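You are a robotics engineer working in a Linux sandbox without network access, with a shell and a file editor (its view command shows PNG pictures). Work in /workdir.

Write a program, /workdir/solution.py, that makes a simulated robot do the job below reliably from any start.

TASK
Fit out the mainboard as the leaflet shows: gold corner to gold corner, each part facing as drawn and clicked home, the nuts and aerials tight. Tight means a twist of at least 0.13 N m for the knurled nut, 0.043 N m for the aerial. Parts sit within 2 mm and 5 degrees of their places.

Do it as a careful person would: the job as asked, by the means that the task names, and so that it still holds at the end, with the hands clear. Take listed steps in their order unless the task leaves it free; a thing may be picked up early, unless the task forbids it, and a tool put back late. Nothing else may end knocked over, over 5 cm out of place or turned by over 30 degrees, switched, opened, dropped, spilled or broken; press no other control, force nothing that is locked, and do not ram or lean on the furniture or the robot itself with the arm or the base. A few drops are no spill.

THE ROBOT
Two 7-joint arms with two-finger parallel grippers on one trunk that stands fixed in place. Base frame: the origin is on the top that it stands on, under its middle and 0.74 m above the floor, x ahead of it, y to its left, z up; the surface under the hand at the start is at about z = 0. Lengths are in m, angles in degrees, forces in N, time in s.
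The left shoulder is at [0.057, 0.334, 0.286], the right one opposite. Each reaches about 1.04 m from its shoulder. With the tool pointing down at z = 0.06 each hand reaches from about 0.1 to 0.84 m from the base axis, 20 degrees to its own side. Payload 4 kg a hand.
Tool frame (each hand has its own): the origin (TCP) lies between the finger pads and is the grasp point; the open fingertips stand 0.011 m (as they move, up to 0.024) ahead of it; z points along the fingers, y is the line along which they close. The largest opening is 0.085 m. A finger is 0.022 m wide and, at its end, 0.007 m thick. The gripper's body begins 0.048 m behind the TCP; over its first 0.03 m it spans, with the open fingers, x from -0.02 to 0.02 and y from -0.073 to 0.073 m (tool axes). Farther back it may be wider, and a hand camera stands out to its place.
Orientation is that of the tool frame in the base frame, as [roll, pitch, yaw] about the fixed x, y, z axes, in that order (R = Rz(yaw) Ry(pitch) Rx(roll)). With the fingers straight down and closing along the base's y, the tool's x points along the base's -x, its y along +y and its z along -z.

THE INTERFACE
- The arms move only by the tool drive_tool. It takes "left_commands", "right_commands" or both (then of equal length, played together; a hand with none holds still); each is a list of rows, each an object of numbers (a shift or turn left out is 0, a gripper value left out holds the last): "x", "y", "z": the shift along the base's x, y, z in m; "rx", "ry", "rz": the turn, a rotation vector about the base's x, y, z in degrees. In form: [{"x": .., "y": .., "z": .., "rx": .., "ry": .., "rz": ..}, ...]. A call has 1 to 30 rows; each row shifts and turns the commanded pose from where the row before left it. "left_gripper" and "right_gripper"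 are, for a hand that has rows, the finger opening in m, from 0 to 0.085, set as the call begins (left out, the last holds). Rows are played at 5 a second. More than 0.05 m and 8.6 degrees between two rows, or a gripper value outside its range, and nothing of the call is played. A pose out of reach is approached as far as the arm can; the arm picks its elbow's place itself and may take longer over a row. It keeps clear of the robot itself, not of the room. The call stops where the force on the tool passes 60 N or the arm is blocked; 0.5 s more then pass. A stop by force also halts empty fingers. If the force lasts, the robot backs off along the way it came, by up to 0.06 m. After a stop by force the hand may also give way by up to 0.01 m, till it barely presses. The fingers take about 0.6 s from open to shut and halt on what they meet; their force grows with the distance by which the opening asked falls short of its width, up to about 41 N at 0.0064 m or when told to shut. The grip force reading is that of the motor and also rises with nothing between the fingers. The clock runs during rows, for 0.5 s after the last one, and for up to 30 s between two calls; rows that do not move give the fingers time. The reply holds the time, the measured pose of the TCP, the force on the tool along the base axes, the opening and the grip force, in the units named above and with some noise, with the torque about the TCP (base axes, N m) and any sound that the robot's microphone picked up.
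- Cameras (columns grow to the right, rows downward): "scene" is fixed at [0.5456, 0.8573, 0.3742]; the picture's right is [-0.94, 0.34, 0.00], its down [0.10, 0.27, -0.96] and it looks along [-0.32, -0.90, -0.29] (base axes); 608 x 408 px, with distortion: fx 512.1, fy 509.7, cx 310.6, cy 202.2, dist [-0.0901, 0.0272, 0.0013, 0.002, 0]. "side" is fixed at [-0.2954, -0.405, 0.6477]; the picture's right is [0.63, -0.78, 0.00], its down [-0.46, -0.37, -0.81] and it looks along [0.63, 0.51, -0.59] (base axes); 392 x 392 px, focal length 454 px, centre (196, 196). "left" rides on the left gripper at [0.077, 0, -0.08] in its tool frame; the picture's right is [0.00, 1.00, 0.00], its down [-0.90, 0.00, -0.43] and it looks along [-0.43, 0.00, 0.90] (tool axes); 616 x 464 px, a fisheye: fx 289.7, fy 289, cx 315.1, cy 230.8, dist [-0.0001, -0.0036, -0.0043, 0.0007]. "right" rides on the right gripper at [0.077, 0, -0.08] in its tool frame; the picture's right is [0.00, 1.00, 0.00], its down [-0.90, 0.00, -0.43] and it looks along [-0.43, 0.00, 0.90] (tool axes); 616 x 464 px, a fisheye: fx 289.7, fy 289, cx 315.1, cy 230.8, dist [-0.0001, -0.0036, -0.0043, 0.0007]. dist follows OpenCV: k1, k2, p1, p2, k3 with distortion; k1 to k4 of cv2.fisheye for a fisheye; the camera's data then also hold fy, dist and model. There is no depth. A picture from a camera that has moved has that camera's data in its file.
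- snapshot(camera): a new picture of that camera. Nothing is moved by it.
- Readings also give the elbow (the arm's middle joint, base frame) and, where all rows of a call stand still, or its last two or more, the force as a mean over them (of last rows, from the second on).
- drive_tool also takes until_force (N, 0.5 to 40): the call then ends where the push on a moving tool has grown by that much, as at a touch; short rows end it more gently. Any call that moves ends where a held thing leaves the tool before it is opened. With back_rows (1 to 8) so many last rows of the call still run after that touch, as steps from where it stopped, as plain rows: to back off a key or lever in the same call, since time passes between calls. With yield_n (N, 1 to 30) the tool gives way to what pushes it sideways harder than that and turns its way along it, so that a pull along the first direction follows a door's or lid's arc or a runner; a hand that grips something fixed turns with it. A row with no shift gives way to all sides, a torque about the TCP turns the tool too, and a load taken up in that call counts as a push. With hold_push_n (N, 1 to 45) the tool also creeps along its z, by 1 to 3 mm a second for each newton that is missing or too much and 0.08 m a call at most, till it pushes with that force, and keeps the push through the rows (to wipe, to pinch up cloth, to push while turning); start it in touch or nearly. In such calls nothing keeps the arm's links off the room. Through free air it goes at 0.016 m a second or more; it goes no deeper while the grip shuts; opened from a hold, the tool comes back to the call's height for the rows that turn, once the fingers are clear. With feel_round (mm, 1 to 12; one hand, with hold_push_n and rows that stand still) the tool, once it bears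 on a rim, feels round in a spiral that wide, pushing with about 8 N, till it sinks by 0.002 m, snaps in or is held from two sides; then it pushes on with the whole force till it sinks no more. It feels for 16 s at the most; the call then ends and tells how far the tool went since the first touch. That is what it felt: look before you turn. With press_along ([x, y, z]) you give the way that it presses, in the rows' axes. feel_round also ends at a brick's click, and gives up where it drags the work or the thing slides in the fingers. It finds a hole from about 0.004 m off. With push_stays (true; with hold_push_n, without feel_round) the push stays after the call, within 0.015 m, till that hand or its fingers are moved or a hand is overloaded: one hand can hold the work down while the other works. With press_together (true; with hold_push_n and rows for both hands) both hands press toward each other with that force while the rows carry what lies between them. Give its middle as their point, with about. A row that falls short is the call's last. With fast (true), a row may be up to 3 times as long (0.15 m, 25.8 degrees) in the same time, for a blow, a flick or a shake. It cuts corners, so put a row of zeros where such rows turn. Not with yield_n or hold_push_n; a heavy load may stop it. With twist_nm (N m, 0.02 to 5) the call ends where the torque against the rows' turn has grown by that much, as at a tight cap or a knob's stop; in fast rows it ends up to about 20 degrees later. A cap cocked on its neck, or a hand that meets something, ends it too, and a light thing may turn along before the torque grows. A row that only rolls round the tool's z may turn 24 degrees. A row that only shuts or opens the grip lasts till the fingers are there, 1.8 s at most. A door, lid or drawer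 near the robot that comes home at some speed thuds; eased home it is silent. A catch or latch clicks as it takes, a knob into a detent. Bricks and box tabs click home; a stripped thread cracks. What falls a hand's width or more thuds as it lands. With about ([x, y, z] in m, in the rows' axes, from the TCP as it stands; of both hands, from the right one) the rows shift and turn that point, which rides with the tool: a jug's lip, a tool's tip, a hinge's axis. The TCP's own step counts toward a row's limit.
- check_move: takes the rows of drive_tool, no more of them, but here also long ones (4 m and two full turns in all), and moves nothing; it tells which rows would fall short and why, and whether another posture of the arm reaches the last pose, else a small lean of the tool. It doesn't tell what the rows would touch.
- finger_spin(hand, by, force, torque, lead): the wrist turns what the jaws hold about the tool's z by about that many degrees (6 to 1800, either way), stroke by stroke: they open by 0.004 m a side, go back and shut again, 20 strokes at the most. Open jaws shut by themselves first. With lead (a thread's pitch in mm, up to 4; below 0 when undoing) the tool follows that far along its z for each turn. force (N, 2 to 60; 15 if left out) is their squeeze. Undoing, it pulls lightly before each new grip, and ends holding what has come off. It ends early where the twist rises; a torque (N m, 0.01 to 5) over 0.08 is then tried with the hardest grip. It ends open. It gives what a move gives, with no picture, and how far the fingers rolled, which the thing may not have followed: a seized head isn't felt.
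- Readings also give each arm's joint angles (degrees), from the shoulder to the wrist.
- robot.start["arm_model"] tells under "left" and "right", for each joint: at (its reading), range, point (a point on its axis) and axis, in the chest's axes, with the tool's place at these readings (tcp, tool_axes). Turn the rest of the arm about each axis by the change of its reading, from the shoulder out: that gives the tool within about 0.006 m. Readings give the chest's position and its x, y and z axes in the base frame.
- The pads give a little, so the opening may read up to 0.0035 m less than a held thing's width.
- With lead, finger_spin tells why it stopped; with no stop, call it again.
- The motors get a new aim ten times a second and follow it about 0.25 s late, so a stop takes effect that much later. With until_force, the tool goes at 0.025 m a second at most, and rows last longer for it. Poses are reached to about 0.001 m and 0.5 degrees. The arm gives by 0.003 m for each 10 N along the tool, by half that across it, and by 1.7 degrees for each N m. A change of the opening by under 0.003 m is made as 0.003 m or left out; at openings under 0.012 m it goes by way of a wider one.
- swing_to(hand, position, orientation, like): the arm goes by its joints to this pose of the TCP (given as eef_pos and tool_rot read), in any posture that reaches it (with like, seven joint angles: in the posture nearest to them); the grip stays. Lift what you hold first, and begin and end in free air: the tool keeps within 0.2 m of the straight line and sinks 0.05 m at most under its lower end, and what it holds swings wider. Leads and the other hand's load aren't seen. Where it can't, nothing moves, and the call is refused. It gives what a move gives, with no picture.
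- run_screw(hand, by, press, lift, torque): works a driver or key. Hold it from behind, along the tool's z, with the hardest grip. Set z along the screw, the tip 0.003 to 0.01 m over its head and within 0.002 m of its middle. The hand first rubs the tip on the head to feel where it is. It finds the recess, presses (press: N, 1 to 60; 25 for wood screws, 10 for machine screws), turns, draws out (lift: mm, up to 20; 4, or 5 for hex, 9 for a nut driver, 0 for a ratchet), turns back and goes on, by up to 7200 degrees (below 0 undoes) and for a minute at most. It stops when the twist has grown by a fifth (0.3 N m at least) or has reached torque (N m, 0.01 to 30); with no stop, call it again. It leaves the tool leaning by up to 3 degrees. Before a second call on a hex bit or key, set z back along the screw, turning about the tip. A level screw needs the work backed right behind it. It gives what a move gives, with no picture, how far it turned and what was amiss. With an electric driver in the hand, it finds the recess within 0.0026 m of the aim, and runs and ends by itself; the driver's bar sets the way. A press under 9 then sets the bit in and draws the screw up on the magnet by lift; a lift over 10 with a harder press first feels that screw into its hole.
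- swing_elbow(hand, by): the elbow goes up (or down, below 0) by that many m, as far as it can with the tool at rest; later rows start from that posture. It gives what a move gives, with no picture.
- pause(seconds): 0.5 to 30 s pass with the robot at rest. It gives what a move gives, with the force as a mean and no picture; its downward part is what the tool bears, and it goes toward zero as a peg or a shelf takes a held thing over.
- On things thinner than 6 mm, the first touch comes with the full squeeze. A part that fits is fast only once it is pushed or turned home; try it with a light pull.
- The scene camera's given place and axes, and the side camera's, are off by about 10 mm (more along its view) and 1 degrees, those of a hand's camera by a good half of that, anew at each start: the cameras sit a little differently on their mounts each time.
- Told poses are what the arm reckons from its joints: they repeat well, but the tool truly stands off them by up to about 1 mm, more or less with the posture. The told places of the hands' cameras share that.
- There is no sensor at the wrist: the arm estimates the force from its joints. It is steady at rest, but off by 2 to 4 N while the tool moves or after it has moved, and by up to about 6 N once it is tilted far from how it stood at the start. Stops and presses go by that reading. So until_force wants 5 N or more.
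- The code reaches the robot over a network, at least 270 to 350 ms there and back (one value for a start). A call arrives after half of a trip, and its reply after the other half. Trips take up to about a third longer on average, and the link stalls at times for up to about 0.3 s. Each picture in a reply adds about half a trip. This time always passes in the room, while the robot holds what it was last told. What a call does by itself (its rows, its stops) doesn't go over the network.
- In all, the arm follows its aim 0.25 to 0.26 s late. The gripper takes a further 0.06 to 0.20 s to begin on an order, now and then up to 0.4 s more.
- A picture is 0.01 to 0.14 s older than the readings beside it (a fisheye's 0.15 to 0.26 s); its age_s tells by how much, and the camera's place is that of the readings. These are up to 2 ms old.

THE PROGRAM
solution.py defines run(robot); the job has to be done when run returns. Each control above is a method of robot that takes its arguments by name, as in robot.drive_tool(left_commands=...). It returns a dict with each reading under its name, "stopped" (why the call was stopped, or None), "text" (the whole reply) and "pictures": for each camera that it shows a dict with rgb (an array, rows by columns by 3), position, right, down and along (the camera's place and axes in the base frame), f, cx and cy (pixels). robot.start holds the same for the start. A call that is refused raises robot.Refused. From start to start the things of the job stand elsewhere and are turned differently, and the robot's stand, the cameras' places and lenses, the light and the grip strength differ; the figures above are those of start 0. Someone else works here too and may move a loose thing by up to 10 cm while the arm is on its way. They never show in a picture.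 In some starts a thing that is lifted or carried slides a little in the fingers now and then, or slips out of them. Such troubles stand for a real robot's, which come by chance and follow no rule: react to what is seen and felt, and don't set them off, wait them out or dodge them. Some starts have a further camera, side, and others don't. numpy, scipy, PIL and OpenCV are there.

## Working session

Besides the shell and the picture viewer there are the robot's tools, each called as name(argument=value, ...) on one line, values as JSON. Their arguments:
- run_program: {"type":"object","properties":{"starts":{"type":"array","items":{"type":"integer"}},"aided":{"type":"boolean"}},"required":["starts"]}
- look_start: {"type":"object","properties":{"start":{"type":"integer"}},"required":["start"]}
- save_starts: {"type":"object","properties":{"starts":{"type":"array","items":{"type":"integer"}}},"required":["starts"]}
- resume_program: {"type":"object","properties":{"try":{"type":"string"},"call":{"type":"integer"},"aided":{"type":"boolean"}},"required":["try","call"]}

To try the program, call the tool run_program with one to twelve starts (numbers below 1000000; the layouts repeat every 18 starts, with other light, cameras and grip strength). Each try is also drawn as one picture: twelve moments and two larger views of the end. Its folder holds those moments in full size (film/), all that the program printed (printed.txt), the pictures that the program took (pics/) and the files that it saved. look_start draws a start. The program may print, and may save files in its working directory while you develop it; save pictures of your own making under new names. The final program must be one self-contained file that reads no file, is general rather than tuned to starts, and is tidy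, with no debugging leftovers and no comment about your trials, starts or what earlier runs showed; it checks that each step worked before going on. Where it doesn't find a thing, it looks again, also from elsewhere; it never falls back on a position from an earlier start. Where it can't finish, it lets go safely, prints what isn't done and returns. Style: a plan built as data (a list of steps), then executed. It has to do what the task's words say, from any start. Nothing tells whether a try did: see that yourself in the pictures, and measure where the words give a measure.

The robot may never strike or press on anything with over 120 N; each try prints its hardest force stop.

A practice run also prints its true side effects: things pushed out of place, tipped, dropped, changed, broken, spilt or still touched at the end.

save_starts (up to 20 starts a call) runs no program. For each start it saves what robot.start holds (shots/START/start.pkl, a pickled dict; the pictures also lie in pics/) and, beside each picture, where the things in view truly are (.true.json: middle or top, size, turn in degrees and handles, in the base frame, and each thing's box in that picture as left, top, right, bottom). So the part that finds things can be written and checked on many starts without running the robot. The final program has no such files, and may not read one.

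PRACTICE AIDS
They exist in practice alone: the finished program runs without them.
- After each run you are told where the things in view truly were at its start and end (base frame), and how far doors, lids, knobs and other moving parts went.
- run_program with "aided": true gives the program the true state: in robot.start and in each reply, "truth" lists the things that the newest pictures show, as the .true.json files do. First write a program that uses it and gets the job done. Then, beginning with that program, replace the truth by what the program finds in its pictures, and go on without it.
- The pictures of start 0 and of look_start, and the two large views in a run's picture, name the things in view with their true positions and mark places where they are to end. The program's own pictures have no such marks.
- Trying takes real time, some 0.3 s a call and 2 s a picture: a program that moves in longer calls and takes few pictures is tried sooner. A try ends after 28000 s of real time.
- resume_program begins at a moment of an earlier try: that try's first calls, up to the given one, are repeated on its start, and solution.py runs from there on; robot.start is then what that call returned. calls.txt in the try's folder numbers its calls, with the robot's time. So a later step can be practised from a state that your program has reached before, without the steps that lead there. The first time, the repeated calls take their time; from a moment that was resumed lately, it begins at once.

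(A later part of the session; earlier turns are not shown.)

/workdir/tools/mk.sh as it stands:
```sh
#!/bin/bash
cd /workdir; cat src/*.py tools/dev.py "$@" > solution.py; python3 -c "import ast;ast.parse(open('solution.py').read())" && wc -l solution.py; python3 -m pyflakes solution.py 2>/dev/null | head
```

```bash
SEARCH_ORDER = ("graphics card", "processor", "heat sink", "fan", "power module", "aerial", "memory module",
                "boot stick", "drive", "knurled nut")
ATTEMPTS = 7


@dataclass
class Hold:
    """A part in a hand: the grip as last measured, and what is to be done with it next (fit, pass or move)."""
    hand: str
    part: Part
    grip: Grip
    aim: str


def clamped(tool, place, grip):
    """The grip that jaws get when they shut at a tool pose: they centre and square the part."""
    offset = pose_twist(inv(tool) @ place @ grip.pose) * [1, 0, 1, 0, 1, 0]
    return Grip(grip.pose @ inv(twist_pose(offset)), grip.width)


class Job:
    def __init__(self, robot):
        self.rig = Rig(robot)
        self.bench = Bench(self.rig, [Part(KINDS[name]) for name in SEARCH_ORDER for step in PLAN if step.kind == name])
        self.planner = Planner(self.bench)
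        self.hold = None

    def parts_for(self, step):
        return [part for part in self.bench.parts if part.kind.name == step.kind and part.seat is None]

    def prepare(self):
        """Find the board and the parts. The stick looks alike from both sides; it is stored facing as the memory does."""
        self.bench.survey(CHANCE.uniform(0.24, 0.27))
        for part in self.bench.parts:
            self.bench.find(part)
        stored = {part.kind.name: part for part in self.bench.parts if part.holder}
        if {"boot stick", "memory module"} <= set(stored):
            stick = stored["boot stick"]
            if stick.pose[:3, 0] @ stored["memory module"].pose[:3, 0] < 0:
                stick.pose = stick.pose @ turn("z", 180)
                stick.holder = Body(stick.holder.shape, stick.holder.pose @ turn("z", 180))

    # ---- the part in the hand

    def held_body(self):
        return Body(self.hold.part.kind.shape, self.rig.pose(self.hold.hand) @ inv(self.hold.grip.pose))

    def holds(self, hand, grip):
        return -3.5 * MM < self.rig.width(hand) - grip.width < 2.5 * MM

    def check_hold(self):
        if not self.holds(self.hold.hand, self.hold.grip):
            raise Trouble("it is not in the fingers as it should be")

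    def measure_grip(self):
        """Take a view, and see in it how far the part has slid down in the fingers."""
        self.check_hold()
        view = self.rig.look(self.hold.hand)
        shape, pose = self.held_body()
        closing = view.tool[:3, 1]
        down = unit([0, 0, -1] + closing * closing[2])
        frame = pose_of(view.tool[:3, 3] + 0.015 * view.tool[:3, 2], np.c_[np.cross(closing, down), closing, down])
        slides = (0, 3, 6, 9, 12, 16, -3)
        fits = [refine(Body(shape, shift(*slide * MM * down) @ pose), [view], (0.5, 0.2, 1.5, 0.3, 0.8, 0.3), (), (4, 2), frame)
                for slide in slides]
        fit = max(zip(fits, slides), key=lambda option: option[0].score - 0.03 * (option[1] != 0))[0]
        trace("fit", f"held {np.array([f.score for f in fits])} d{pose_twist(inv(frame) @ fit.pose @ inv(pose) @ frame) * np.repeat([1000, 57.3], 3)}", self.hold.part.kind, fit, view)
        self.hold.grip = Grip(inv(fit.pose) @ view.tool, self.hold.grip.width)
        return view

    def let_go(self, hand, opening, back=0.05):
        """Open the fingers and draw them back."""
        self.rig.grip(hand, max(opening, self.rig.width(hand)))
        self.rig.move(hand, self.rig.pose(hand) @ shift(z=-back), step=0.015)

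    def close_on(self, way, kind):
        """Go in along the fingers to a grip on a part and shut them; gives the grip that they got."""
        rig, hand = self.rig, way.hand
        rig.settle(hand, way.pose @ shift(z=-0.032))
        rig.move(hand, way.pose, until_force=8)
        if apart(rig.pose(hand), way.pose)[0] < 3 * MM:
            rig.settle(hand, way.pose)
            grip = clamped(rig.pose(hand), way.place, way.grip)
            rig.grip(hand, kind.shut * MM)
            if self.holds(hand, grip):
                return grip
        self.let_go(hand, way.opening)
        raise Trouble("the fingers did not get it")

    def first_reachable(self, hand, ways):
        for way in ways[:8]:
            if self.rig.can_visit(hand, [way.pose]):
                return way
        raise Trouble("it cannot be taken there with this grip")

    # ---- picking up, passing on, setting down

    def choose(self, step):
        """The best pick that the arm can carry out, with the hand brought over it."""
        seat, parts = shift_mm(*step.seat), self.parts_for(step)
        for part in parts:
            if part.pose is None:
                self.bench.find_again(part, seat)
        picks = by_cost(pick for part in parts if part.pose is not None for pick in self.planner.picks(part, seat))
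        for pick in picks[:10]:
            trace("pick", step.kind, f"{pick.cost:.1f} {pick.way.cost:.1f}", pick.way.hand, round(pick.way.opening * 1000), pick.way.pose[:3, 3], pick.way.pose[:3, 2], pick.aim)
            self.rig.clear_way(pick.way.hand)
            if self.rig.get_ready(pick.way.hand, [way.pose for way in (pick.way, pick.then) if way]):
                return pick
        raise Trouble("no hand can take it" if picks or all(part.pose is not None for part in parts) else "it is not to be found")

    def pick_up(self, step):
        _, part, way, aim, _ = self.choose(step)
        rig, hand = self.rig, way.hand
        part.pose = way.place
        rig.grip(hand, way.opening)
        rig.travel(hand, way.pose @ shift(z=-0.05))
        there = self.bench.follow_part(part, rig.look(hand))
        way, part.lost_near, part.pose = way._replace(place=part.pose), middle_of(part.body), None
        if not there:
            raise Trouble("it is no longer where it was")
        self.hold = Hold(hand, part, self.close_on(way, part.kind), aim)
        if not self.in_seat(step):
            rig.move(hand, raised(rig.pose(hand), 0.03), step=0.006)
            self.check_hold()

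    def hand_over(self, step):
        rig, hold = self.rig, self.hold
        giver, taker, kind = hold.hand, OTHER[hold.hand], hold.part.kind
        fitting = self.planner.fitting_grips(taker, hold.part, shift_mm(*step.seat))
        for _, way, spin in self.planner.meetings(giver, kind, hold.grip, fitting)[:12]:
            trace("meeting", f"{_:.1f}", way.pose[:3, 2], (way.place @ turn("z", -spin) @ hold.grip.pose)[:3, 2])
            if rig.can_visit(giver, [way.place @ turn("z", -spin) @ hold.grip.pose]):
                break
        else:
            raise Trouble("the hands cannot meet")
        hold.grip = Grip(turn("z", -spin) @ hold.grip.pose, hold.grip.width)
        rig.travel(giver, way.place @ hold.grip.pose)
        own_view = self.measure_grip()
        way = way._replace(place=self.held_body().pose)
        rig.grip(taker, way.opening)
        rig.swing_over(taker, way.pose @ shift(z=-0.12))
        for distance in (0.12, 0.04):
            rig.travel(taker, way.pose @ shift(z=-distance), 0)
        view = rig.look(taker)
        fit = refine(Body(kind.shape, way.place), [view, own_view], (2, 2, 2, 2, 2, 2), [gripper(own_view.tool, hold.grip.width)], (8, 5, 3))
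        trace("fit", f"taker {(middle_of(Body(kind.shape, fit.pose)) - middle_of(Body(kind.shape, way.place))) * 1000}", kind, fit, view)
        self.hold = Hold(taker, hold.part, self.close_on(way._replace(place=fit.pose), kind), "fit")
        self.let_go(giver, hold.grip.width + TO_LET_GO[0], 0.1)
        rig.clear_way(taker)

    def set_down(self):
        rig, hold = self.rig, self.hold
        way = self.first_reachable(hold.hand, self.planner.set_downs(hold.hand, hold.part, hold.grip))
        rig.travel(hold.hand, raised(way.pose, 0.05))
        self.measure_grip()
        way = way._replace(grip=hold.grip)
        rig.settle(hold.hand, raised(way.pose, 0.02))
        rig.move(hold.hand, raised(way.pose, -4 * MM), step=0.002, until_force=5)
        hold.part.pose, self.hold = levelled(self.held_body()), None
        self.let_go(hold.hand, way.opening)

    # ---- fitting

    def in_seat(self, step):
        """Whether the held part is already in its seat's mouth."""
        kind, seat = self.hold.part.kind, self.bench.board @ shift_mm(*step.seat)
        offsets = [pose_twist(inv(place) @ self.held_body().pose) for place in kind.alike(seat)]
        return any(np.linalg.norm(offset[:2]) < 2 * MM and offset[2] < (kind.rim - 1) * MM and np.linalg.norm(offset[3:]) < 0.3
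                   for offset in offsets)

    def line_up(self, step):
        """Bring the held part just over its seat; gives the way that it is to go on."""
        rig, hold = self.rig, self.hold
        hand, rim = hold.hand, hold.part.kind.rim * MM
        ways = self.planner.seatings(hand, hold.part, shift_mm(*step.seat), [hold.grip])
        if ways and self.in_seat(step):
            return min(ways, key=lambda way: apart(way.pose, rig.pose(hand))[1])
        way = self.first_reachable(hand, ways)
        seat = inv(self.bench.board) @ way.place
        rig.travel(hand, raised(way.pose, rim + 0.04))
        for height in (0.012, 0.004):
            view = self.measure_grip()
            if not self.bench.follow_board([view], [self.held_body()]):
                raise Trouble("the board is no longer where it was")
            rig.settle(hand, raised(self.bench.board @ seat @ hold.grip.pose, rim + height))
        return way._replace(place=self.bench.board @ seat, grip=hold.grip)

    def gap(self, way):
        """How far the held part stands over its seat (mm)."""
        return (self.rig.pose(way.hand)[2, 3] - way.pose[2, 3]) / MM

    def heard_snap(self):
        return "snap" in self.rig.reading["text"].partition("heard:")[2]

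    def press(self, way, force, **options):
        self.rig.drive(way.hand, [STILL] * (5 if options else 10), hold_push_n=force, press_along=[0, 0, -1], **options)
        trace("gap", round(self.gap(way), 1))
        return self.heard_snap()

    def enter(self, step, way):
        """Lower the part until it bears, and feel for the way in if that is on the rim; tells whether it snapped."""
        self.rig.move(way.hand, raised(way.pose, -3 * MM), step=0.002, until_force=6)
        trace("gap", round(self.gap(way), 1))
        if self.heard_snap() or self.gap(way) < self.hold.part.kind.rim - 2:
            return self.heard_snap()
        return self.press(way, step.amount if step.action == "click" else 10, feel_round=4)

    def lay(self, step, way):
        self.enter(step, way)
        return self.gap(way) < 2

    def click(self, step, way):
        return self.enter(step, way) or self.press(way, step.amount) or self.press(way, step.amount + 5, feel_round=4)

    def screw(self, step, way):
        self.enter(step, way)
        if self.gap(way) > self.hold.part.kind.rim - 1:
            return False
        stops = 0
        for _ in range(8):
            text = self.rig.call("finger_spin", hand=way.hand, by=1080, force=15, torque=step.amount, lead=1.0)["text"]
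            trace("gap", round(self.gap(way), 1))
            stops = stops + 1 if "rose to the torque" in text else 0
            if stops == 2:
                return True
        raise Trouble("it does not get tight")

    def fit(self, step):
        rig, bench, hold = self.rig, self.bench, self.hold
        for _ in range(3):
            way = self.line_up(step)
            if getattr(self, step.action)(step, way):
                break
            rig.move(hold.hand, raised(rig.pose(hold.hand), 0.025), step=0.005)
        else:
            raise Trouble("it does not go home")
        self.hold, hold.part.seat = None, inv(bench.board) @ way.place
        self.let_go(hold.hand, way.opening)
        views = [rig.look(hold.hand)]
        bench.follow_board(views)
        if not bench.shows_seated(hold.part, views) and not bench.shows_seated(hold.part, bench.look_at(way.place[:3, 3], 2, 0.14)):
            hold.part.seat, hold.part.lost_near = None, way.place[:3, 3]
            raise Trouble("it does not sit as it should")

    # ---- going through the steps

    def regroup(self):
        """After a mishap: set down what is still held, get the hands clear, and look at the board again."""
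        rig, hold = self.rig, self.hold
        if hold and not self.holds(hold.hand, hold.grip):
            hold.part.lost_near, self.hold = middle_of(self.held_body()), None
            self.let_go(hold.hand, hold.grip.width + TO_LET_GO[0])
        elif hold:
            rig.clear_way(hold.hand)
            self.set_down()
        self.bench.check_board()

    def advance(self, step):
        """Do the next thing that a step needs; tells whether that has finished it."""
        if self.hold is None:
            self.pick_up(step)
        elif self.hold.aim == "pass":
            self.hand_over(step)
        elif self.hold.aim == "move":
            self.set_down()
        else:
            self.fit(step)
            return True
        return False

    def carry_out(self, step):
        trace("step", step)
        for attempt in range(ATTEMPTS):
            try:
                if not self.bench.overview:
                    self.prepare()
                elif attempt:
                    self.regroup()
                if any(self.advance(step) for _ in range(6)):
                    return True
            except Trouble as trouble:
                print(f"{step.kind}: {trouble}")
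                trace("trouble", trouble)
        return False

    def finish(self):
        """Put down what is still held, and take the hands clear."""
        for action in (self.regroup,) * 2 * bool(self.hold) + tuple(partial(self.rig.park, hand) for hand in HANDS):
            with suppress(Trouble):
                action()


def run(robot):
    job = Job(robot)
    undone = list(itertools.dropwhile(job.carry_out, PLAN))
    job.finish()
    print("Not done: " + ", ".join(step.kind for step in undone) if undone else "All parts are fitted.")
EOF
sed -i 's/^from dataclasses import dataclass/from contextlib import suppress\nfrom dataclasses import dataclass/; s/^from functools import cached_property, lru_cache/from functools import cached_property, lru_cache, partial/' src/10_geom.py
cat > tmp/p3.py <<'EOF'
exec(open('/workdir/tools/lib.py').read())
def trace(*a): pass
PO=pickle.load(open('tmp/poses.pkl','rb'))
class R: pass
def bench_of(s):
    d=sdir(s); robot=R(); robot.start=pickle.load(open(f'/workdir/shots/{s%18}/start.pkl','rb')); rig=Rig(robot); b=Bench(rig,[])
    b.board=pickle.load(open(d+'/cal.pkl','rb'))['left'][1]; b.overview=load(d)
    for n,P in PO[s]:
        K=KINDS[KN[n]]; p=Part(K,levelled(Body(K.shape,P)))
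        if n=='power module': p.pose=search(K.rests[:1],b.overview,middle_of(p.body),0.02,[Body(BOARD,b.board)])[0].fit.pose; p.pose=levelled(p.body)
        if K.rests[0].holder: p.holder=Body(K.rests[0].holder,p.pose)
        b.parts.append(p)
    b.chart(); return b
if __name__=='__main__':
  for s in map(int,sys.argv[1:]):
    b=bench_of(s); pl=Planner(b); out=[]; t=time.time()
    for st in PLAN:
      for rep in range(3):
        ps=by_cost(k for p in b.parts if p.kind.name==st.kind and p.pose is not None for k in pl.picks(p,shift_mm(*st.seat)))
        if not ps: out.append(st.kind[:4]+' NONE'); break
        k=ps[0]; w=k.way; lean=np.degrees(np.arccos(min(1,-w.pose[2,2])))
        out.append(f"{st.kind[:2]} {dict(fit='',move='MOVE')[k.aim]+w.hand[0] if k.aim!='pass' else w.hand[0].upper()}{w.cost:.1f}+{k.cost-w.cost-dict(fit=0,move=12).get(k.aim,5):.1f}{f'/{lean:.0f}' if lean>3 else ''}{f'w{w.grip.width*1000:.0f}' if st.kind[0]=='p' and st.kind[1]=='o' else ''}")
        if k.aim=='move': k.part.pose=k.then.place; out.append(str(k.then.place[:2,3])); continue
        k.part.pose=None; k.part.seat=shift_mm(*st.seat); break
    print(s%18,' '.join(out),f'{time.time()-t:.0f}s',flush=True)
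EOF
export OMP_NUM_THREADS=1 OPENBLAS_NUM_THREADS=1; (python3 tmp/p3.py $(seq 18 26) > tmp/o1.txt 2>&1 & python3 tmp/p3.py $(seq 27 35) > tmp/o2.txt 2>&1; wait); cat tmp/o1.txt tmp/o2.txt
```

```text
0 pr l1.0+2.3 he r0.0+1.1 kn R1.4+1.4/15 kn L3.4+1.5/15 fa r0.0+1.2 me l1.3+1.5/14 me l5.0+4.3/27 po L0.2+-0.3w51 gr l0.4+1.9 dr l1.1+1.2/14 bo l0.5+1.0 ae MOVEl0.0+0.5 [ 0.38 -0.06] ae r0.0+1.4 ae l0.0+0.9 21s
1 pr r0.6+2.0 he l2.8+0.9 kn R0.5+1.1 kn R0.5+0.3 fa r0.2+0.7 me l0.6+0.9 me l4.3+5.5/27 po L0.8+-0.4/15w51 gr r1.0+0.9/14 dr l1.5+0.0 bo l0.1+0.7 ae l0.0+1.2 ae l0.0+0.7 22s
2 pr l1.2+1.1 he r0.0+1.0 kn R2.0+0.7/15 kn L4.2+0.4/30 fa l2.2+0.2 me l2.0+0.2 me l4.3+4.7/27 po L0.0+-0.5w51 gr l0.5+0.7 dr l1.1+1.2/14 bo l0.5+0.6 ae l0.0+0.3 ae l0.0+0.0 20s
3 pr r0.7+1.2 he l1.9+0.0 kn R0.5+-0.1 kn L1.3+-0.2 fa r1.3+1.3/14 me l0.6+0.8 me l4.3+5.2/27 po L1.1+-0.5/15w51 gr r0.3+0.1 dr r1.9+0.0 bo l0.1+1.6 ae l0.0+0.0 ae l0.0+0.0 24s
4 pr r0.9+1.7 he r1.1+1.2/14 kn R0.4+0.1 kn L2.7+0.2 fa r0.0+0.7 me l1.3+0.4 me l4.2+4.7/27 po L0.0+-0.5w51 gr l0.5+0.2 dr r2.5+0.0 bo l0.3+1.1 ae l0.0+0.2 ae l0.0+0.0 20s
5 pr r0.7+1.8 he l2.3+0.2 kn R0.6+0.7 kn R0.8+-0.0 fa r0.0+0.8 me r2.1+0.5 me l4.1+5.0/27 po L0.0+0.4w51 gr l0.0+0.9 dr r2.5+1.2 bo l1.6+1.3 ae l0.0+0.9 ae l0.2+0.0 24s
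6 pr l0.7+1.3 he l0.8+0.2 kn R1.2+1.0 kn R2.6+-0.2 fa l1.0+0.3 me l1.3+1.5/14 me l4.8+4.7/27 po R1.6+-0.5w51 gr l0.2+1.7 dr l0.9+0.7/14 bo l0.3+0.0 ae l0.0+0.7 ae l0.0+0.0 21s
7 pr r0.7+1.1 he r0.0+0.0 kn R1.5+-0.5/15 kn L2.7+-0.0 fa r1.2+0.2 me l2.1+0.6 me l4.6+7.4/27 po R2.4+0.8w51 gr l0.2+0.0 dr l1.1+1.9/14 bo l0.8+1.1 ae l0.0+0.0 ae l0.0+0.2 23s
8 pr r0.9+1.7 he r0.0+0.5 kn R1.3+-0.5/15 kn L2.4+0.2 fa l1.1+0.2 me l1.3+0.3 me l4.1+4.8/27 po L0.0+-0.5w51 gr l0.5+0.0 dr r2.5+0.0 bo l0.4+1.0 ae l0.0+0.0 ae l0.0+0.0 20s
9 pr r0.9+1.1 he l1.9+0.2 kn R0.9+-0.0 kn R1.7+0.7 fa r0.0+0.2 me l2.1+0.4 me l4.5+6.4/27 po L0.4+0.4w51 gr l0.2+0.1 dr l1.1+1.4/14 bo l0.5+1.3 ae l0.0+0.0 ae l0.0+0.6 23s
10 pr r0.9+1.3 he l3.1+0.2 kn R1.3+0.1 kn R1.6+0.1 fa r0.0+0.2 me l0.6+0.9 me r5.7+4.2/27 po R2.3+0.8w51 gr l0.7+0.2 dr l1.4+1.5 bo l0.1+1.5 ae l0.0+0.0 ae l0.0+0.0 20s
11 pr l1.2+1.1 he r0.1+0.7 kn R1.6+-0.1/15 kn L2.9+-0.0 fa r0.0+0.8 me l2.1+0.4 me l4.6+6.7/27 po L2.4+5.0/15w51 gr l0.5+1.0 dr l1.1+1.3/14 bo l1.7+2.7/14 ae l0.0+0.0 ae l0.0+0.0 20s
12 pr r0.7+1.1 he r1.1+0.8/14 kn L2.9+-0.2 kn L3.1+-0.0 fa l2.0+1.6/14 me r1.2+0.5 me r4.9+4.5/27 po R2.4+4.1w38 gr r0.0+0.2 dr r1.4+0.7 bo l0.4+2.2 ae l0.0+0.0 ae l0.0+0.0 24s
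13 pr l1.1+1.1 he l1.7+0.0 kn R0.6+0.1 kn R1.4+-0.5/15 fa l1.3+1.3/14 me l2.1+0.2 me l4.4+4.6/27 po R1.9+-0.3w51 gr l0.2+0.3 dr l1.1+1.2/14 bo l0.5+0.7 ae l0.0+0.2 ae l0.0+0.0 22s
14 pr r0.6+1.1 he r1.1+0.8/14 kn R2.2+-0.5/30 kn L3.4+-0.2 fa r0.0+0.2 me l0.6+0.7 me l4.2+5.2/27 po L0.1+-0.5w51 gr r0.5+0.1 dr r1.9+0.0 bo l0.1+1.6 ae l0.0+0.0 ae l0.0+0.0 23s
15 pr r1.0+1.9 he l1.9+0.4 kn R0.6+0.2 kn L2.0+0.9 fa r0.0+0.8 me l2.1+0.3 me r7.9+7.3/27 po L0.0+0.3w51 gr l0.4+0.6 dr l1.1+0.8/14 bo l0.8+0.0 ae l0.0+0.2 ae l0.0+1.2 24s
16 pr l2.9+1.1 he l1.9+0.0 kn R1.6+0.5/15 kn L3.2+0.7 fa r0.0+1.0 me l2.1+0.2 me l4.4+4.7/27 po L0.0+-0.5w51 gr l0.7+0.4 dr l1.1+1.3/14 bo l0.5+0.7 ae l0.0+0.2 ae l0.0+0.0 24s
17 pr l0.2+2.2 he l1.7+1.0 kn R0.6+2.0 kn R2.2+-0.1 fa r0.0+1.6 me l2.4+1.5/14 me l4.7+4.5/27 po L0.0+-0.1w51 gr l0.7+1.3/14 dr l2.2+0.8/14 bo l1.9+0.4 ae l0.0+2.1 ae l0.2+0.4 22s
```

```bash
cd /workdir; bash tools/mk.sh
```

```text
1801 solution.py
```

run_program(starts=[8,21,22,18], aided=true)

```text
start 8: the program ran to its end; ended at 2216 s after 880 calls; force stops 0; side effects: none; picture: runs/023_start8/film.png
truly, at the start (base frame, m): mainboard test stand middle [0.317, -0.003, 0.021], turned -93.0 degrees; processor middle [0.468, -0.081, 0.021], turned -90.0 degrees; heat sink middle [0.391, -0.252, 0.019], turned -5.0 degrees; memory module middle [0.293, 0.174, 0.023], turned -90.0 degrees; memory module middle [0.293, 0.216, 0.023], turned -90.0 degrees; graphics card middle [0.462, 0.023, 0.04], turned -90.0 degrees; power module middle [0.411, 0.343, 0.005], turned 158.0 degrees; solid-state drive middle [0.273, 0.26, 0.056], turned -90.0 degrees; boot stick middle [0.359, 0.258, 0.027], turned -90.0 degrees; small fan middle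 [0.121, -0.05, 0.008], turned -122.0 degrees; knurled nut middle [0.297, -0.18, 0.01], turned 60.0 degrees; aerial middle [0.443, 0.22, 0.041], turned -90.0 degrees; knurled nut middle [0.117, -0.172, 0.01], turned -152.0 degrees; aerial middle [0.418, 0.264, 0.041], turned -90.0 degrees; mainboard leaflet middle [0.615, -0.023, 0.133], turned -91.0 degrees; display module middle [0.426, 0.43, 0.007], turned -90.0 degrees
truly, at the end (base frame, m): mainboard test stand middle [0.317, -0.002, 0.021], turned -93.0 degrees; processor middle [0.336, 0.058, 0.025], turned -93.0 degrees; heat sink middle [0.336, 0.059, 0.047], turned 87.0 degrees; memory module middle [0.329, -0.003, 0.037], turned -93.0 degrees; memory module middle [0.293, 0.216, 0.023], turned -90.0 degrees; graphics card middle [0.462, 0.023, 0.04], turned -90.0 degrees; power module middle [0.411, 0.343, 0.005], turned 158.0 degrees; solid-state drive middle [0.273, 0.26, 0.056], turned -90.0 degrees; boot stick middle [0.359, 0.258, 0.027], turned -90.0 degrees; small fan middle [0.336, 0.059, 0.067], turned -93.0 degrees; knurled nut middle [0.278, 0.062, 0.047], turned 59.0 degrees; aerial middle [0.443, 0.22, 0.041], turned -90.0 degrees; knurled nut middle [0.394, 0.056, 0.047], turned 156.0 degrees; aerial middle [0.418, 0.264, 0.041], turned -90.0 degrees; transformer middle [0.363, 0.537, 0.019], turned -90.0 degrees; relay middle [0.298, 0.547, 0.01], turned -90.0 degrees
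memory module: the fingers did not get it
memory module: the fingers did not get it
memory module: the fingers did not get it
memory module: the fingers did not get it
memory module: the fingers did not get it
memory module: the fingers did not get it
memory module: the fingers did not get it
Not done: memory module, power module, graphics card, drive, boot stick, aerial, aerial

start 21: the program ran to its end; ended at 1422 s after 665 calls; force stops 0; side effects: none; picture: runs/023_start21/film.png
truly, at the start (base frame, m): mainboard test stand middle [0.303, -0.06, 0.021], turned -91.0 degrees; processor middle [0.47, -0.133, 0.021], turned -95.0 degrees; heat sink middle [0.087, -0.155, 0.019], turned 169.0 degrees; memory module middle [0.293, 0.124, 0.023], turned -90.0 degrees; memory module middle [0.293, 0.166, 0.023], turned -90.0 degrees; graphics card middle [0.462, -0.027, 0.04], turned -90.0 degrees; power module middle [0.344, 0.267, 0.005], turned -107.0 degrees; solid-state drive middle [0.273, 0.21, 0.056], turned -90.0 degrees; boot stick middle [0.359, 0.208, 0.027], turned -90.0 degrees; small fan middle [0.283, -0.252, 0.008], turned 71.0 degrees; knurled nut middle [0.442, -0.216, 0.01], turned 119.0 degrees; aerial middle [0.443, 0.17, 0.041], turned -90.0 degrees; knurled nut middle [0.159, -0.007, 0.01], turned -84.0 degrees; aerial middle [0.418, 0.214, 0.041], turned -90.0 degrees; mainboard leaflet middle [0.622, -0.059, 0.133], turned -89.0 degrees; timer knob middle [0.298, 0.327, 0.007], turned -90.0 degrees
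truly, at the end (base frame, m): mainboard test stand middle [0.303, -0.06, 0.021], turned -91.0 degrees; processor middle [0.32, 0.003, 0.025], turned -91.0 degrees; heat sink middle [0.32, 0.001, 0.047], turned 89.0 degrees; memory module middle [0.293, 0.124, 0.023], turned -90.0 degrees; memory module middle [0.293, 0.166, 0.023], turned -90.0 degrees; graphics card middle [0.462, -0.027, 0.04], turned -90.0 degrees; power module middle [0.344, 0.267, 0.005], turned -107.0 degrees; solid-state drive middle [0.273, 0.21, 0.056], turned -90.0 degrees; boot stick middle [0.359, 0.208, 0.027], turned -90.0 degrees; small fan middle [0.283, -0.252, 0.008], turned 71.0 degrees; knurled nut middle [0.446, -0.251, 0.01], turned 0.0 degrees; aerial middle [0.443, 0.17, 0.041], turned -90.0 degrees; knurled nut middle [0.262, 0.041, 0.027], turned 180.0 degrees; aerial middle [0.418, 0.214, 0.041], turned -90.0 degrees; transformer middle [0.363, 0.487, 0.019], turned -90.0 degrees; relay middle [0.298, 0.497, 0.01], turned -90.0 degrees
knurled nut: the fingers did not get it
knurled nut: it does not get tight
knurled nut: it is no longer where it was
knurled nut: no hand can take it
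knurled nut: no hand can take it
knurled nut: no hand can take it
knurled nut: no hand can take it
Not done: knurled nut, knurled nut, fan, memory module, memory module, power module, graphics card, drive, boot stick, aerial, aerial

start 22: the program ran to its end; ended at 2304 s after 931 calls; force stops 0; side effects: none; picture: runs/023_start22/film.png
truly, at the start (base frame, m): mainboard test stand middle [0.275, -0.004, 0.021], turned -92.0 degrees; processor middle [0.468, -0.081, 0.021], turned -90.0 degrees; heat sink middle [0.284, -0.242, 0.019], turned -93.0 degrees; memory module middle [0.293, 0.174, 0.023], turned -90.0 degrees; memory module middle [0.293, 0.216, 0.023], turned -90.0 degrees; graphics card middle [0.462, 0.023, 0.04], turned -90.0 degrees; power module middle [0.487, 0.341, 0.005], turned 119.0 degrees; solid-state drive middle [0.273, 0.26, 0.056], turned -90.0 degrees; boot stick middle [0.359, 0.258, 0.027], turned -90.0 degrees; small fan middle [0.41, -0.218, 0.008], turned 126.0 degrees; knurled nut middle [0.492, -0.282, 0.01], turned -165.0 degrees; aerial middle [0.443, 0.22, 0.041], turned -90.0 degrees; knurled nut middle [0.144, -0.201, 0.01], turned -44.0 degrees; aerial middle [0.418, 0.264, 0.041], turned -90.0 degrees; display module middle [0.426, 0.43, 0.007], turned -90.0 degrees; small pump middle [0.363, 0.435, 0.018], turned -90.0 degrees
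truly, at the end (base frame, m): mainboard test stand middle [0.275, -0.004, 0.021], turned -91.0 degrees; processor middle [0.293, 0.057, 0.025], turned -92.0 degrees; heat sink middle [0.293, 0.058, 0.047], turned -91.0 degrees; memory module middle [0.287, -0.005, 0.037], turned -92.0 degrees; memory module middle [0.293, 0.216, 0.023], turned -90.0 degrees; graphics card middle [0.462, 0.023, 0.04], turned -90.0 degrees; power module middle [0.487, 0.341, 0.005], turned 119.0 degrees; solid-state drive middle [0.273, 0.26, 0.056], turned -90.0 degrees; boot stick middle [0.359, 0.258, 0.027], turned -90.0 degrees; small fan middle [0.293, 0.058, 0.067], turned -92.0 degrees; knurled nut middle [0.234, 0.059, 0.047], turned -36.0 degrees; aerial middle [0.443, 0.22, 0.041], turned -90.0 degrees; knurled nut middle [0.35, 0.056, 0.047], turned -179.0 degrees; aerial middle [0.418, 0.264, 0.041], turned -90.0 degrees; transformer middle [0.363, 0.537, 0.019], turned -90.0 degrees; relay middle [0.298, 0.547, 0.01], turned -90.0 degrees
knurled nut: it is no longer where it was
memory module: the fingers did not get it
memory module: the fingers did not get it
memory module: the fingers did not get it
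memory module: the fingers did not get it
memory module: the fingers did not get it
memory module: the fingers did not get it
memory module: the fingers did not get it
Not done: memory module, power module, graphics card, drive, boot stick, aerial, aerial

start 18: the program ran to its end; ended at 1961 s after 773 calls; force stops 0; side effects: none; picture: runs/023_start18/film.png
truly, at the start (base frame, m): mainboard test stand middle [0.195, 0.044, 0.021], turned -91.0 degrees; processor middle [0.468, 0.019, 0.021], turned -90.0 degrees; heat sink middle [0.372, -0.003, 0.019], turned 158.0 degrees; memory module middle [0.293, 0.274, 0.023], turned -90.0 degrees; memory module middle [0.293, 0.316, 0.023], turned -90.0 degrees; graphics card middle [0.462, 0.123, 0.04], turned -90.0 degrees; power module middle [0.383, 0.178, 0.005], turned 85.0 degrees; solid-state drive middle [0.273, 0.36, 0.056], turned -90.0 degrees; boot stick middle [0.359, 0.358, 0.027], turned -90.0 degrees; small fan middle [0.459, -0.171, 0.008], turned 109.0 degrees; knurled nut middle [0.04, -0.084, 0.01], turned 131.0 degrees; aerial middle [0.443, 0.32, 0.041], turned -90.0 degrees; knurled nut middle [0.221, -0.162, 0.01], turned 42.0 degrees; aerial middle [0.418, 0.364, 0.041], turned -90.0 degrees; mainboard leaflet middle [0.614, 0.097, 0.133], turned -91.0 degrees; torn diaphragm middle [0.328, -0.258, 0.007], turned -90.0 degrees
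truly, at the end (base frame, m): mainboard test stand middle [0.195, 0.044, 0.021], turned -91.0 degrees; processor middle [0.212, 0.105, 0.025], turned -91.0 degrees; heat sink middle [0.212, 0.106, 0.047], turned -91.0 degrees; memory module middle [0.293, 0.274, 0.023], turned -90.0 degrees; memory module middle [0.293, 0.316, 0.023], turned -90.0 degrees; graphics card middle [0.462, 0.123, 0.04], turned -90.0 degrees; power module middle [0.383, 0.178, 0.005], turned 85.0 degrees; solid-state drive middle [0.273, 0.36, 0.056], turned -90.0 degrees; boot stick middle [0.359, 0.358, 0.027], turned -90.0 degrees; small fan middle [0.459, -0.171, 0.008], turned 109.0 degrees; knurled nut middle [0.154, 0.107, 0.047], turned 5.0 degrees; aerial middle [0.443, 0.32, 0.041], turned -90.0 degrees; knurled nut middle [0.171, 0.067, 0.028], turned 130.0 degrees; aerial middle [0.418, 0.364, 0.041], turned -90.0 degrees; air valve middle [0.298, 0.535, 0.018], turned -90.0 degrees; small pump middle [0.363, 0.535, 0.018], turned -90.0 degrees
knurled nut: it does not get tight
knurled nut: it is no longer where it was
knurled nut: no hand can take it
knurled nut: no hand can take it
knurled nut: no hand can take it
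knurled nut: no hand can take it
knurled nut: no hand can take it
knurled nut: no hand can take it
Not done: knurled nut, fan, memory module, memory module, power module, graphics card, drive, boot stick, aerial, aerial
```

```bash
cd /workdir; s=8; grep '^FIND' runs/023_start$s/log.txt | head -16 | cut -c1-150; awk '/STEP.*memory/{n++} n==2' runs/023_start$s/log.txt | cut -c1-220 | head -34; echo; s=18;  awk '/STEP.*nut/{n++} n==2' runs/023_start$s/log.txt | cut -c1-250 | head -90
```

```text
FIND graphics card v[16, 17] guess 0.53 close 0.51 o0.45 c0.88 at [462.  24.  40.] err [0.2 0.6 0.2] yaw 0 tilt 1/0
FIND processor v[18, 19] guess 0.44 close 0.47 o0.40 c0.56 at [469. -81.  20.] err [ 0.7  0.  -0.8] yaw 0 tilt 1/0
FIND heat sink v[20, 21] guess 0.63 close 0.58 o0.47 c0.75 at [ 392. -253.   20.] err [ 0.8 -0.8  0.5] yaw -1 tilt 1/0
FIND fan v[22, 23] guess 0.49 close 0.68 o0.63 c0.80 at [121. -50.   7.] err [ 0.4 -0.3 -0.6] yaw 90 tilt 0/0
FIND power module v[24, 25] guess 0.59 close 0.63 o0.53 c0.78 at [411. 343.   5.] err [-0.1 -0.  -0.3] yaw 63 tilt 89/90
FIND aerial v[26, 27] guess 0.42 close 0.47 o0.45 c0.56 at [443. 220.  41.] err [ 0.   0.3 -0.3] yaw 59 tilt 0/0
FIND aerial v[28, 29] guess 0.39 close 0.46 o0.41 c0.56 at [418. 264.  41.] err [-0.1  0.1 -0.5] yaw -35 tilt 0/0
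FIND aerial v[30, 31] guess 0.44 close 0.47 o0.44 c0.57 at [418. 264.  40.] err [-0.   0.1 -0.6] yaw 115 tilt 0/0
FIND memory module v[32, 33] guess 0.52 close 0.56 o0.57 c0.64 at [293. 216.  22.] err [ 0.  -0.4 -0.7] yaw -0 tilt 2/2
FIND memory module v[34, 35] guess 0.45 close 0.59 o0.60 c0.65 at [293. 174.  23.] err [-0.1 -0.2 -0.5] yaw -0 tilt 2/2
FIND boot stick v[36, 37] guess 0.54 close 0.51 o0.41 c0.68 at [359. 258.  26.] err [-0.5  0.2 -0.6] yaw 179 tilt 1/2
FIND drive v[38, 39] guess 0.53 close 0.47 o0.49 c0.57 at [273. 260.  55.] err [ 0.2  0.2 -0.6] yaw -0 tilt 0/0
FIND knurled nut v[40, 41] guess 0.51 close 0.50 o0.35 c0.70 at [ 297. -179.   10.] err [ 0.1  0.7 -0.2] yaw 162 tilt 90/90
FIND knurled nut v[42, 43] guess 0.48 close 0.57 o0.34 c0.76 at [ 117. -172.   10.] err [-0.3  0.5 -0.2] yaw 176 tilt 90/90
FIND memory module v[78, 79] guess 0.52 close 0.57 o0.59 c0.76 at [293. 216.  21.] err [-0.2 -0.3 -2. ] yaw -0 tilt 4/2
FIND memory module v[86, 87] guess 0.52 close 0.57 o0.59 c0.76 at [293. 216.  21.] err [-0.1 -0.4 -1.6] yaw -0 tilt 4/2
STEP Step(kind='memory module', seat=(25, 12, 20), action='click', amount=30)
PICK memory module 9.2 4.4 left 23 [0.32 0.22 0.04] [-0.45  0.   -0.89] fit
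    1424 drive l n7  p[329.6  -2.8 330.2] q[ 58  16  10  83  -3  81 -45] Fz-0.6 w16.8 
    1434 swing l n0  p[315.3 215.8 330.4] q[-24  26 -61  89   6 100 142] Fz0.2 w16.8 
    1436 drive l n1 {'left_gripper': 0.023200000000000002} p[315.3 215.8 330.3] q[-24  26 -61  89   6 100 142] Fz0.6 w22.8 
    1439 drive l n7  p[338.3 216.1  88.6] q[-16  48 -48 106  23  66 136] Fz0.5 w22.8 
  look 72 left
FIT hover memory module v72 s0.67 o0.57 c0.80 at [293. 217.  22.] err [-0.5  0.8 -1.2] yaw 0 tilt 0/2
    1442 drive l n2  p[330.1 216.5  72.9] q[-15  49 -47 109  24  63 135] Fz1.9 w22.8 
    1444 drive l n3 {'until_force': 8} p[314.7 217.1  44.4] q[-14  51 -46 113  27  56 133] Fz-2.8 w22.8 
    1446 drive l n2  p[316.  215.9  44.5] q[-14  52 -45 112  27  57 132] Fz-1.4 w22.8 
    1447 drive l n2  p[315.1 217.1  44.5] q[-14  52 -46 112  27  57 133] Fz-1.1 w22.8 
    1448 drive l n2  p[315.8 217.3  44.5] q[-14  51 -45 112  27  57 132] Fz-3.7 w22.8 
    1449 drive l n2  p[315.6 216.   44.2] q[-14  52 -46 112  27  57 133] Fz-2.5 w22.8 
    1451 drive l n1 {'left_gripper': 0.0} p[315.7 215.5  44.3] q[-14  52 -46 112  27  57 133] Fz-2.1 w13.5 
    1452 drive l n1 {'left_gripper': 0.023200000000000002} p[314.8 216.6  44.1] q[-14  52 -45 112  27  57 133] Fz-0.5 w23.1 
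    1454 drive l n5  p[338.4 216.6  89.1] q[-16  48 -49 107  23  66 136] Fz-3.0 w23.1 
TROUBLE the fingers did not get it
    1456 drive l n1 {'left_gripper': 0.085} p[338.2 216.5  88.8] q[-16  48 -49 107  23  66 136] Fz-3.0 w85.1 
    1458 drive l n7  p[338.1 216.9 330.3] q[-23  29 -60  85   9 102 141] Fz-0.7 w85.1 
    1471 swing l n0  p[330.2   5.2 329.9] q[ 48  16  -3  84   1  81 -81] Fz-1.9 w85.1 
    1473 drive l n5  p[329.4   5.6 220.7] q[ 50  20   0  98   0  61 -80] Fz-0.5 w85.1 
  look 73 left
    1476 drive l n4  p[328.9   5.7 330.7] q[ 50  15   0  84   0  80 -80] Fz-0.2 w85.1 
    1488 swing l n0  p[302.1  -1.9 329.6] q[ 31  16 -31  85   9  80 118] Fz-1.1 w85.1 
    1490 drive l n5  p[301.9  -2.2 221.5] q[ 32  22 -30 100  12  62 114] Fz-1.6 w85.1 
  look 74 left
BOARD v73 s0.63 [ 0.1  -0.01  0.18 -0.1   0.08  0.09]
    1494 drive l n4  p[301.1  -2.3 329.9] q[ 32  16 -30  85   8  80 118] Fz-1.2 w85.1 
    1499 swing l n0  p[300.  203.7 330.3] q[  8  -5 -18 106  -1  78  35] Fz0.3 w85.1 
    1501 drive l n5  p[299.7 204.  209.6] q[  9   3 -19 124   1  53  32] Fz-0.3 w85.1 
  look 75 left
    1510 swing l n0  p[300.  229.9 209.8] q[-10   2 -33 125   1  53 -83] Fz-1.3 w85.1 
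    1512 drive l n3  p[300.1 229.7 209.8] q[-10   3 -33 124   2  54 -84] Fz-1.1 w85.1 

STEP Step(kind='knurled nut', seat=(-62, 74, 33), action='screw', amount=0.18)
PICK knurled nut 8.7 2.9 right 29 [ 0.52 -0.09  0.03] [-0.05  0.25 -0.97] pass
    1571 drive r n6  p[155.5 106.2 330. ] q[ 71  19  -8  79   2  82 -44] Fz2.1 w29.7 
    1575 swing r n0  p[519.  -90.5 330.1] q[   6   28  -23   69   -4   81 -104] Fz1.2 w29.7 
    1576 drive r n1 {'right_gripper': 0.029} p[518.8 -90.1 329.8] q[   6   28  -23   69   -4   81 -104] Fz0.7 w29.7 
    1579 drive r n7  p[ 521.1 -103.2   76.2] q[  5  44 -20  94  -2  42 -97] Fz3.0 w29.7 
  look 92 right
FIT hover knurled nut v92 s0.21 o0.07 c0.67 at [521. -96.   9.] err [ 349.5 -163.4  -18.7] yaw 164 tilt 90/90
TROUBLE it is no longer where it was
    1582 drive r n1 {'right_gripper': 0.085} p[ 520.6 -103.1   76.4] q[  5  44 -20  94  -2  42 -97] Fz1.9 w84.9 
    1585 drive r n7  p[ 520.5 -102.9  330. ] q[   4   28  -22   70   -4   81 -102] Fz-1.1 w84.9 
    1588 swing r n0  p[207.8  36.  329.7] q[  60   12  -10   89    2   79 -100] Fz1.7 w84.9 
    1590 drive r n5  p[209.1  36.5 221.8] q[  60   18  -10  102    3   60 -101] Fz2.5 w84.9 
  look 93 right
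    1604 swing r n0  p[180.6  43.8 221. ] q[ 57  18 -19 103   7  60 101] Fz2.0 w84.9 
    1606 drive r n3  p[180.4  44.  221.9] q[ 57  18 -19 103   7  60 101] Fz2.7 w84.9 
  look 94 right
BOARD v93 s0.60 [ 0.09  0.12 -0.62  0.02 -0.02  0.04]
    1619 swing r n0  p[ 519.4 -155.9  210.2] q[  30   30   15   86   -8   66 -104] Fz1.2 w84.9 
    1621 drive r n3  p[ 520.4 -156.7  209.8] q[  30   30   15   86   -8   65 -103] Fz1.2 w84.9 
  look 95 right
    1630 swing r n0  p[527.3 -82.9 249.7] q[ 18  34 -18  72  10  76  24] Fz2.2 w84.9 
    1632 drive r n3  p[527.4 -84.1 249.7] q[ 18  34 -18  72  10  76  25] Fz0.5 w84.9 
  look 96 right
    1640 swing r n0  p[460.1 -96.5 210. ] q[  4  32 -42  90  23  66 129] Fz2.2 w84.9 
    1642 drive r n3  p[460.1 -96.5 209.9] q[  4  32 -42  90  23  66 129] Fz2.0 w84.9 
  look 97 right
    1665 swing r n0  p[ 544.3 -157.5  210.2] q[  18   32   -2   80    1   68 -110] Fz1.2 w84.9 
    1668 drive r n5  p[ 545.3 -158.1  100.6] q[  19   40    0   89    1   51 -110] Fz1.5 w84.9 
  look 98 right
    1672 drive r n7  p[ 545.  -157.8  330.5] q[  19   28    0   65    0   87 -110] Fz2.9 w84.9 
    1686 swing r n0  p[484.4 -97.8 330.4] q[ 17  25 -19  71   8  85 145] Fz1.2 w84.9 
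    1688 drive r n7  p[485.1 -97.6 100.1] q[ 18  38 -16  95  13  49 141] Fz2.0 w84.9 
  look 99 right
FIND knurled nut v[98, 99] guess 0.39 close 0.40 o0.21 c0.82 at [545. -97.   6.] err [ 374.  -164.4  -22.3] yaw 62 tilt 92/90
    1694 drive r n4  p[485.6 -98.1 210.1] q[ 18  30 -17  86   9  65 144] Fz1.5 w84.9 
    1708 swing r n0  p[ 541.4 -164.1  210.3] q[  26   32   12   82   -7   67 -103] Fz3.2 w84.9 
    1710 drive r n4  p[ 542.1 -164.3  121.1] q[  26   38   12   89   -9   54 -101] Fz0.5 w84.9 
  look 100 right
    1714 drive r n6  p[ 542.1 -165.3  330.2] q[  27   28   14   66   -6   87 -104] Fz1.4 w84.9 
    1727 swing r n0  p[ 481.6 -104.4  329.9] q[ 17  24 -18  72   7  84 146] Fz2.4 w84.9 
    1730 drive r n6  p[ 481.  -104.3  121.1] q[ 18  36 -15  95  11  51 142] Fz0.6 w84.9 
  look 101 right
FIND knurled nut v[100, 101] guess 0.37 close 0.41 o0.19 c0.83 at [545. -99.   5.] err [ 374.2 -165.8  -22.9] yaw -119 tilt 88/90
    1735 drive r n3  p[ 481.  -104.5  210.1] q[ 17  29 -18  88   9  64 144] Fz1.3 w84.9 
    1737 swing r n0  p[476.4 -10.6 210.4] q[ 18  38 -36  77  23  71 125] Fz2.0 w84.9 
    1740 drive r n5  p[476.1 -11.7 109.1] q[ 19  45 -33  86  27  57 122] Fz3.0 w84.9 
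  look 102 right
    1744 drive r n6  p[476.1 -12.3 330.7] q[ 19  34 -38  61  20  90 129] Fz1.3 w84.9 
    1751 swing r n0  p[ 299.8 -560.   360. ] q[-14   2  32  95  -1  84   6] Fz2.7 w84.9 
    1752 drive l n1 {'left_gripper': 0.085} p[300.3 560.  359.9] q[-12   2  34  95  -1  83   6] Fz1.5 w85.1 
    1760 swing l n0  p[475.9 -10.8 330.1] q[ 30  34 -20  58  11  90 134] Fz1.6 w85.1 
    1763 drive l n7  p[476.3 -11.8 108.8] q[ 29  43 -17  83  14  56 130] Fz2.2 w85.1 
  look 103 left
FIND knurled nut v[102, 103] guess 0.33 close 0.38 o0.30 c0.84 at [535. -29.  15.] err [363.6 -96.2 -12.6] yaw 124 tilt 92/90
    1769 drive l n4  p[476.1 -12.3 210.3] q[ 29  37 -18  75  11  70 132] Fz0.8 w85.1 
    1771 swing l n0  p[478.4  39.1 209.2] q[ 12  38 -40  80  25  71 126] Fz1.6 w85.1 
    1773 drive l n3  p[479.4  38.1 192. ] q[ 12  39 -40  82  26  68 125] Fz2.4 w85.1 
  look 104 left
    1776 drive l n5  p[479.1  37.9 330.4] q[ 13  33 -42  65  22  89 130] Fz1.5 w85.1 
    1784 swing l n0  p[300.2 560.3 360.2] q[-12   2  34  95  -1  83   6] Fz0.8 w85.1 
    1791 swing r n0  p[478.4  38.6 329.8] q[ 25  40 -39  52  24  95 125] Fz1.8 w84.9 
    1793 drive r n5  p[479.5  38.1 190.7] q[ 22  45 -38  71  27  73 120] Fz3.3 w84.9 
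  look 105 right
FIND knurled nut v[104, 105] guess 0.33 close 0.31 o0.17 c0.89 at [533.  50.   7.] err [362.1 -16.8 -21.1] yaw -21 tilt 84/90
TROUBLE no hand can take it
    1799 drive r n2  p[479.3  39.  209.7] q[ 22  44 -39  69  26  76 121] Fz0.7 w84.9 
    1811 swing r n0  p[208.1  36.2 220.7] q[  56   18  -15  103    5   60 -103] Fz3.5 w84.9 
    1813 drive r n3  p[209.1  36.3 221. ] q[  56   18  -15  102    5   60 -103] Fz2.7 w84.9 
  look 106 right
    1826 swing r n0  p[180.6  43.4 220.6] q[ 58  18 -18 103   6  60 102] Fz3.6 w84.9 
    1828 drive r n3  p[180.4  44.3 220.3] q[ 58  18 -18 103   6  60 102] Fz2.3 w84.9 
  look 107 right
BOARD v106 s0.61 [ 0.18 -0.03 -0.   -0.01 -0.01 -0.02]
TROUBLE no hand can take it
    1842 swing r n0  p[208.1  36.4 220.5] q[  56   18  -16  103    5   60 -103] Fz2.4 w84.9 
    1844 drive r n3  p[208.4  35.8 220.8] q[  56   18  -16  102    6   60 -104] Fz2.1 w84.9 
  look 108 right
    1857 swing r n0  p[180.7  43.6 220.5] q[ 57  18 -19 103   7  60 101] Fz1.8 w84.9 
    1859 drive r n3  p[180.7  43.6 220.5] q[ 57  18 -19 103   7  60 101] Fz1.9 w84.9 
  look 109 right
BOARD v108 s0.61 [-0.17  0.07  0.01  0.02 -0.05  0.03]
TROUBLE no hand can take it
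    1872 swing r n0  p[208.6  36.4 220.4] q[  56   18  -15  103    5   60 -103] Fz2.1 w84.9 
    1874 drive r n3  p[208.7  36.5 221.3] q[  56   18  -15  103    5   60 -103] Fz1.9 w84.9 
  look 110 right
    1887 swing r n0  p[181.1  43.1 220.6] q[ 57  18 -20 103   7  60 101] Fz2.2 w84.9 
    1889 drive r n3  p[179.6  44.2 220.7] q[ 57  18 -20 103   7  60 101] Fz2.9 w84.9 
  look 111 right
BOARD v110 s0.60 [-0.1  -0.1  -0.08 -0.01 -0.03  0.01]
```

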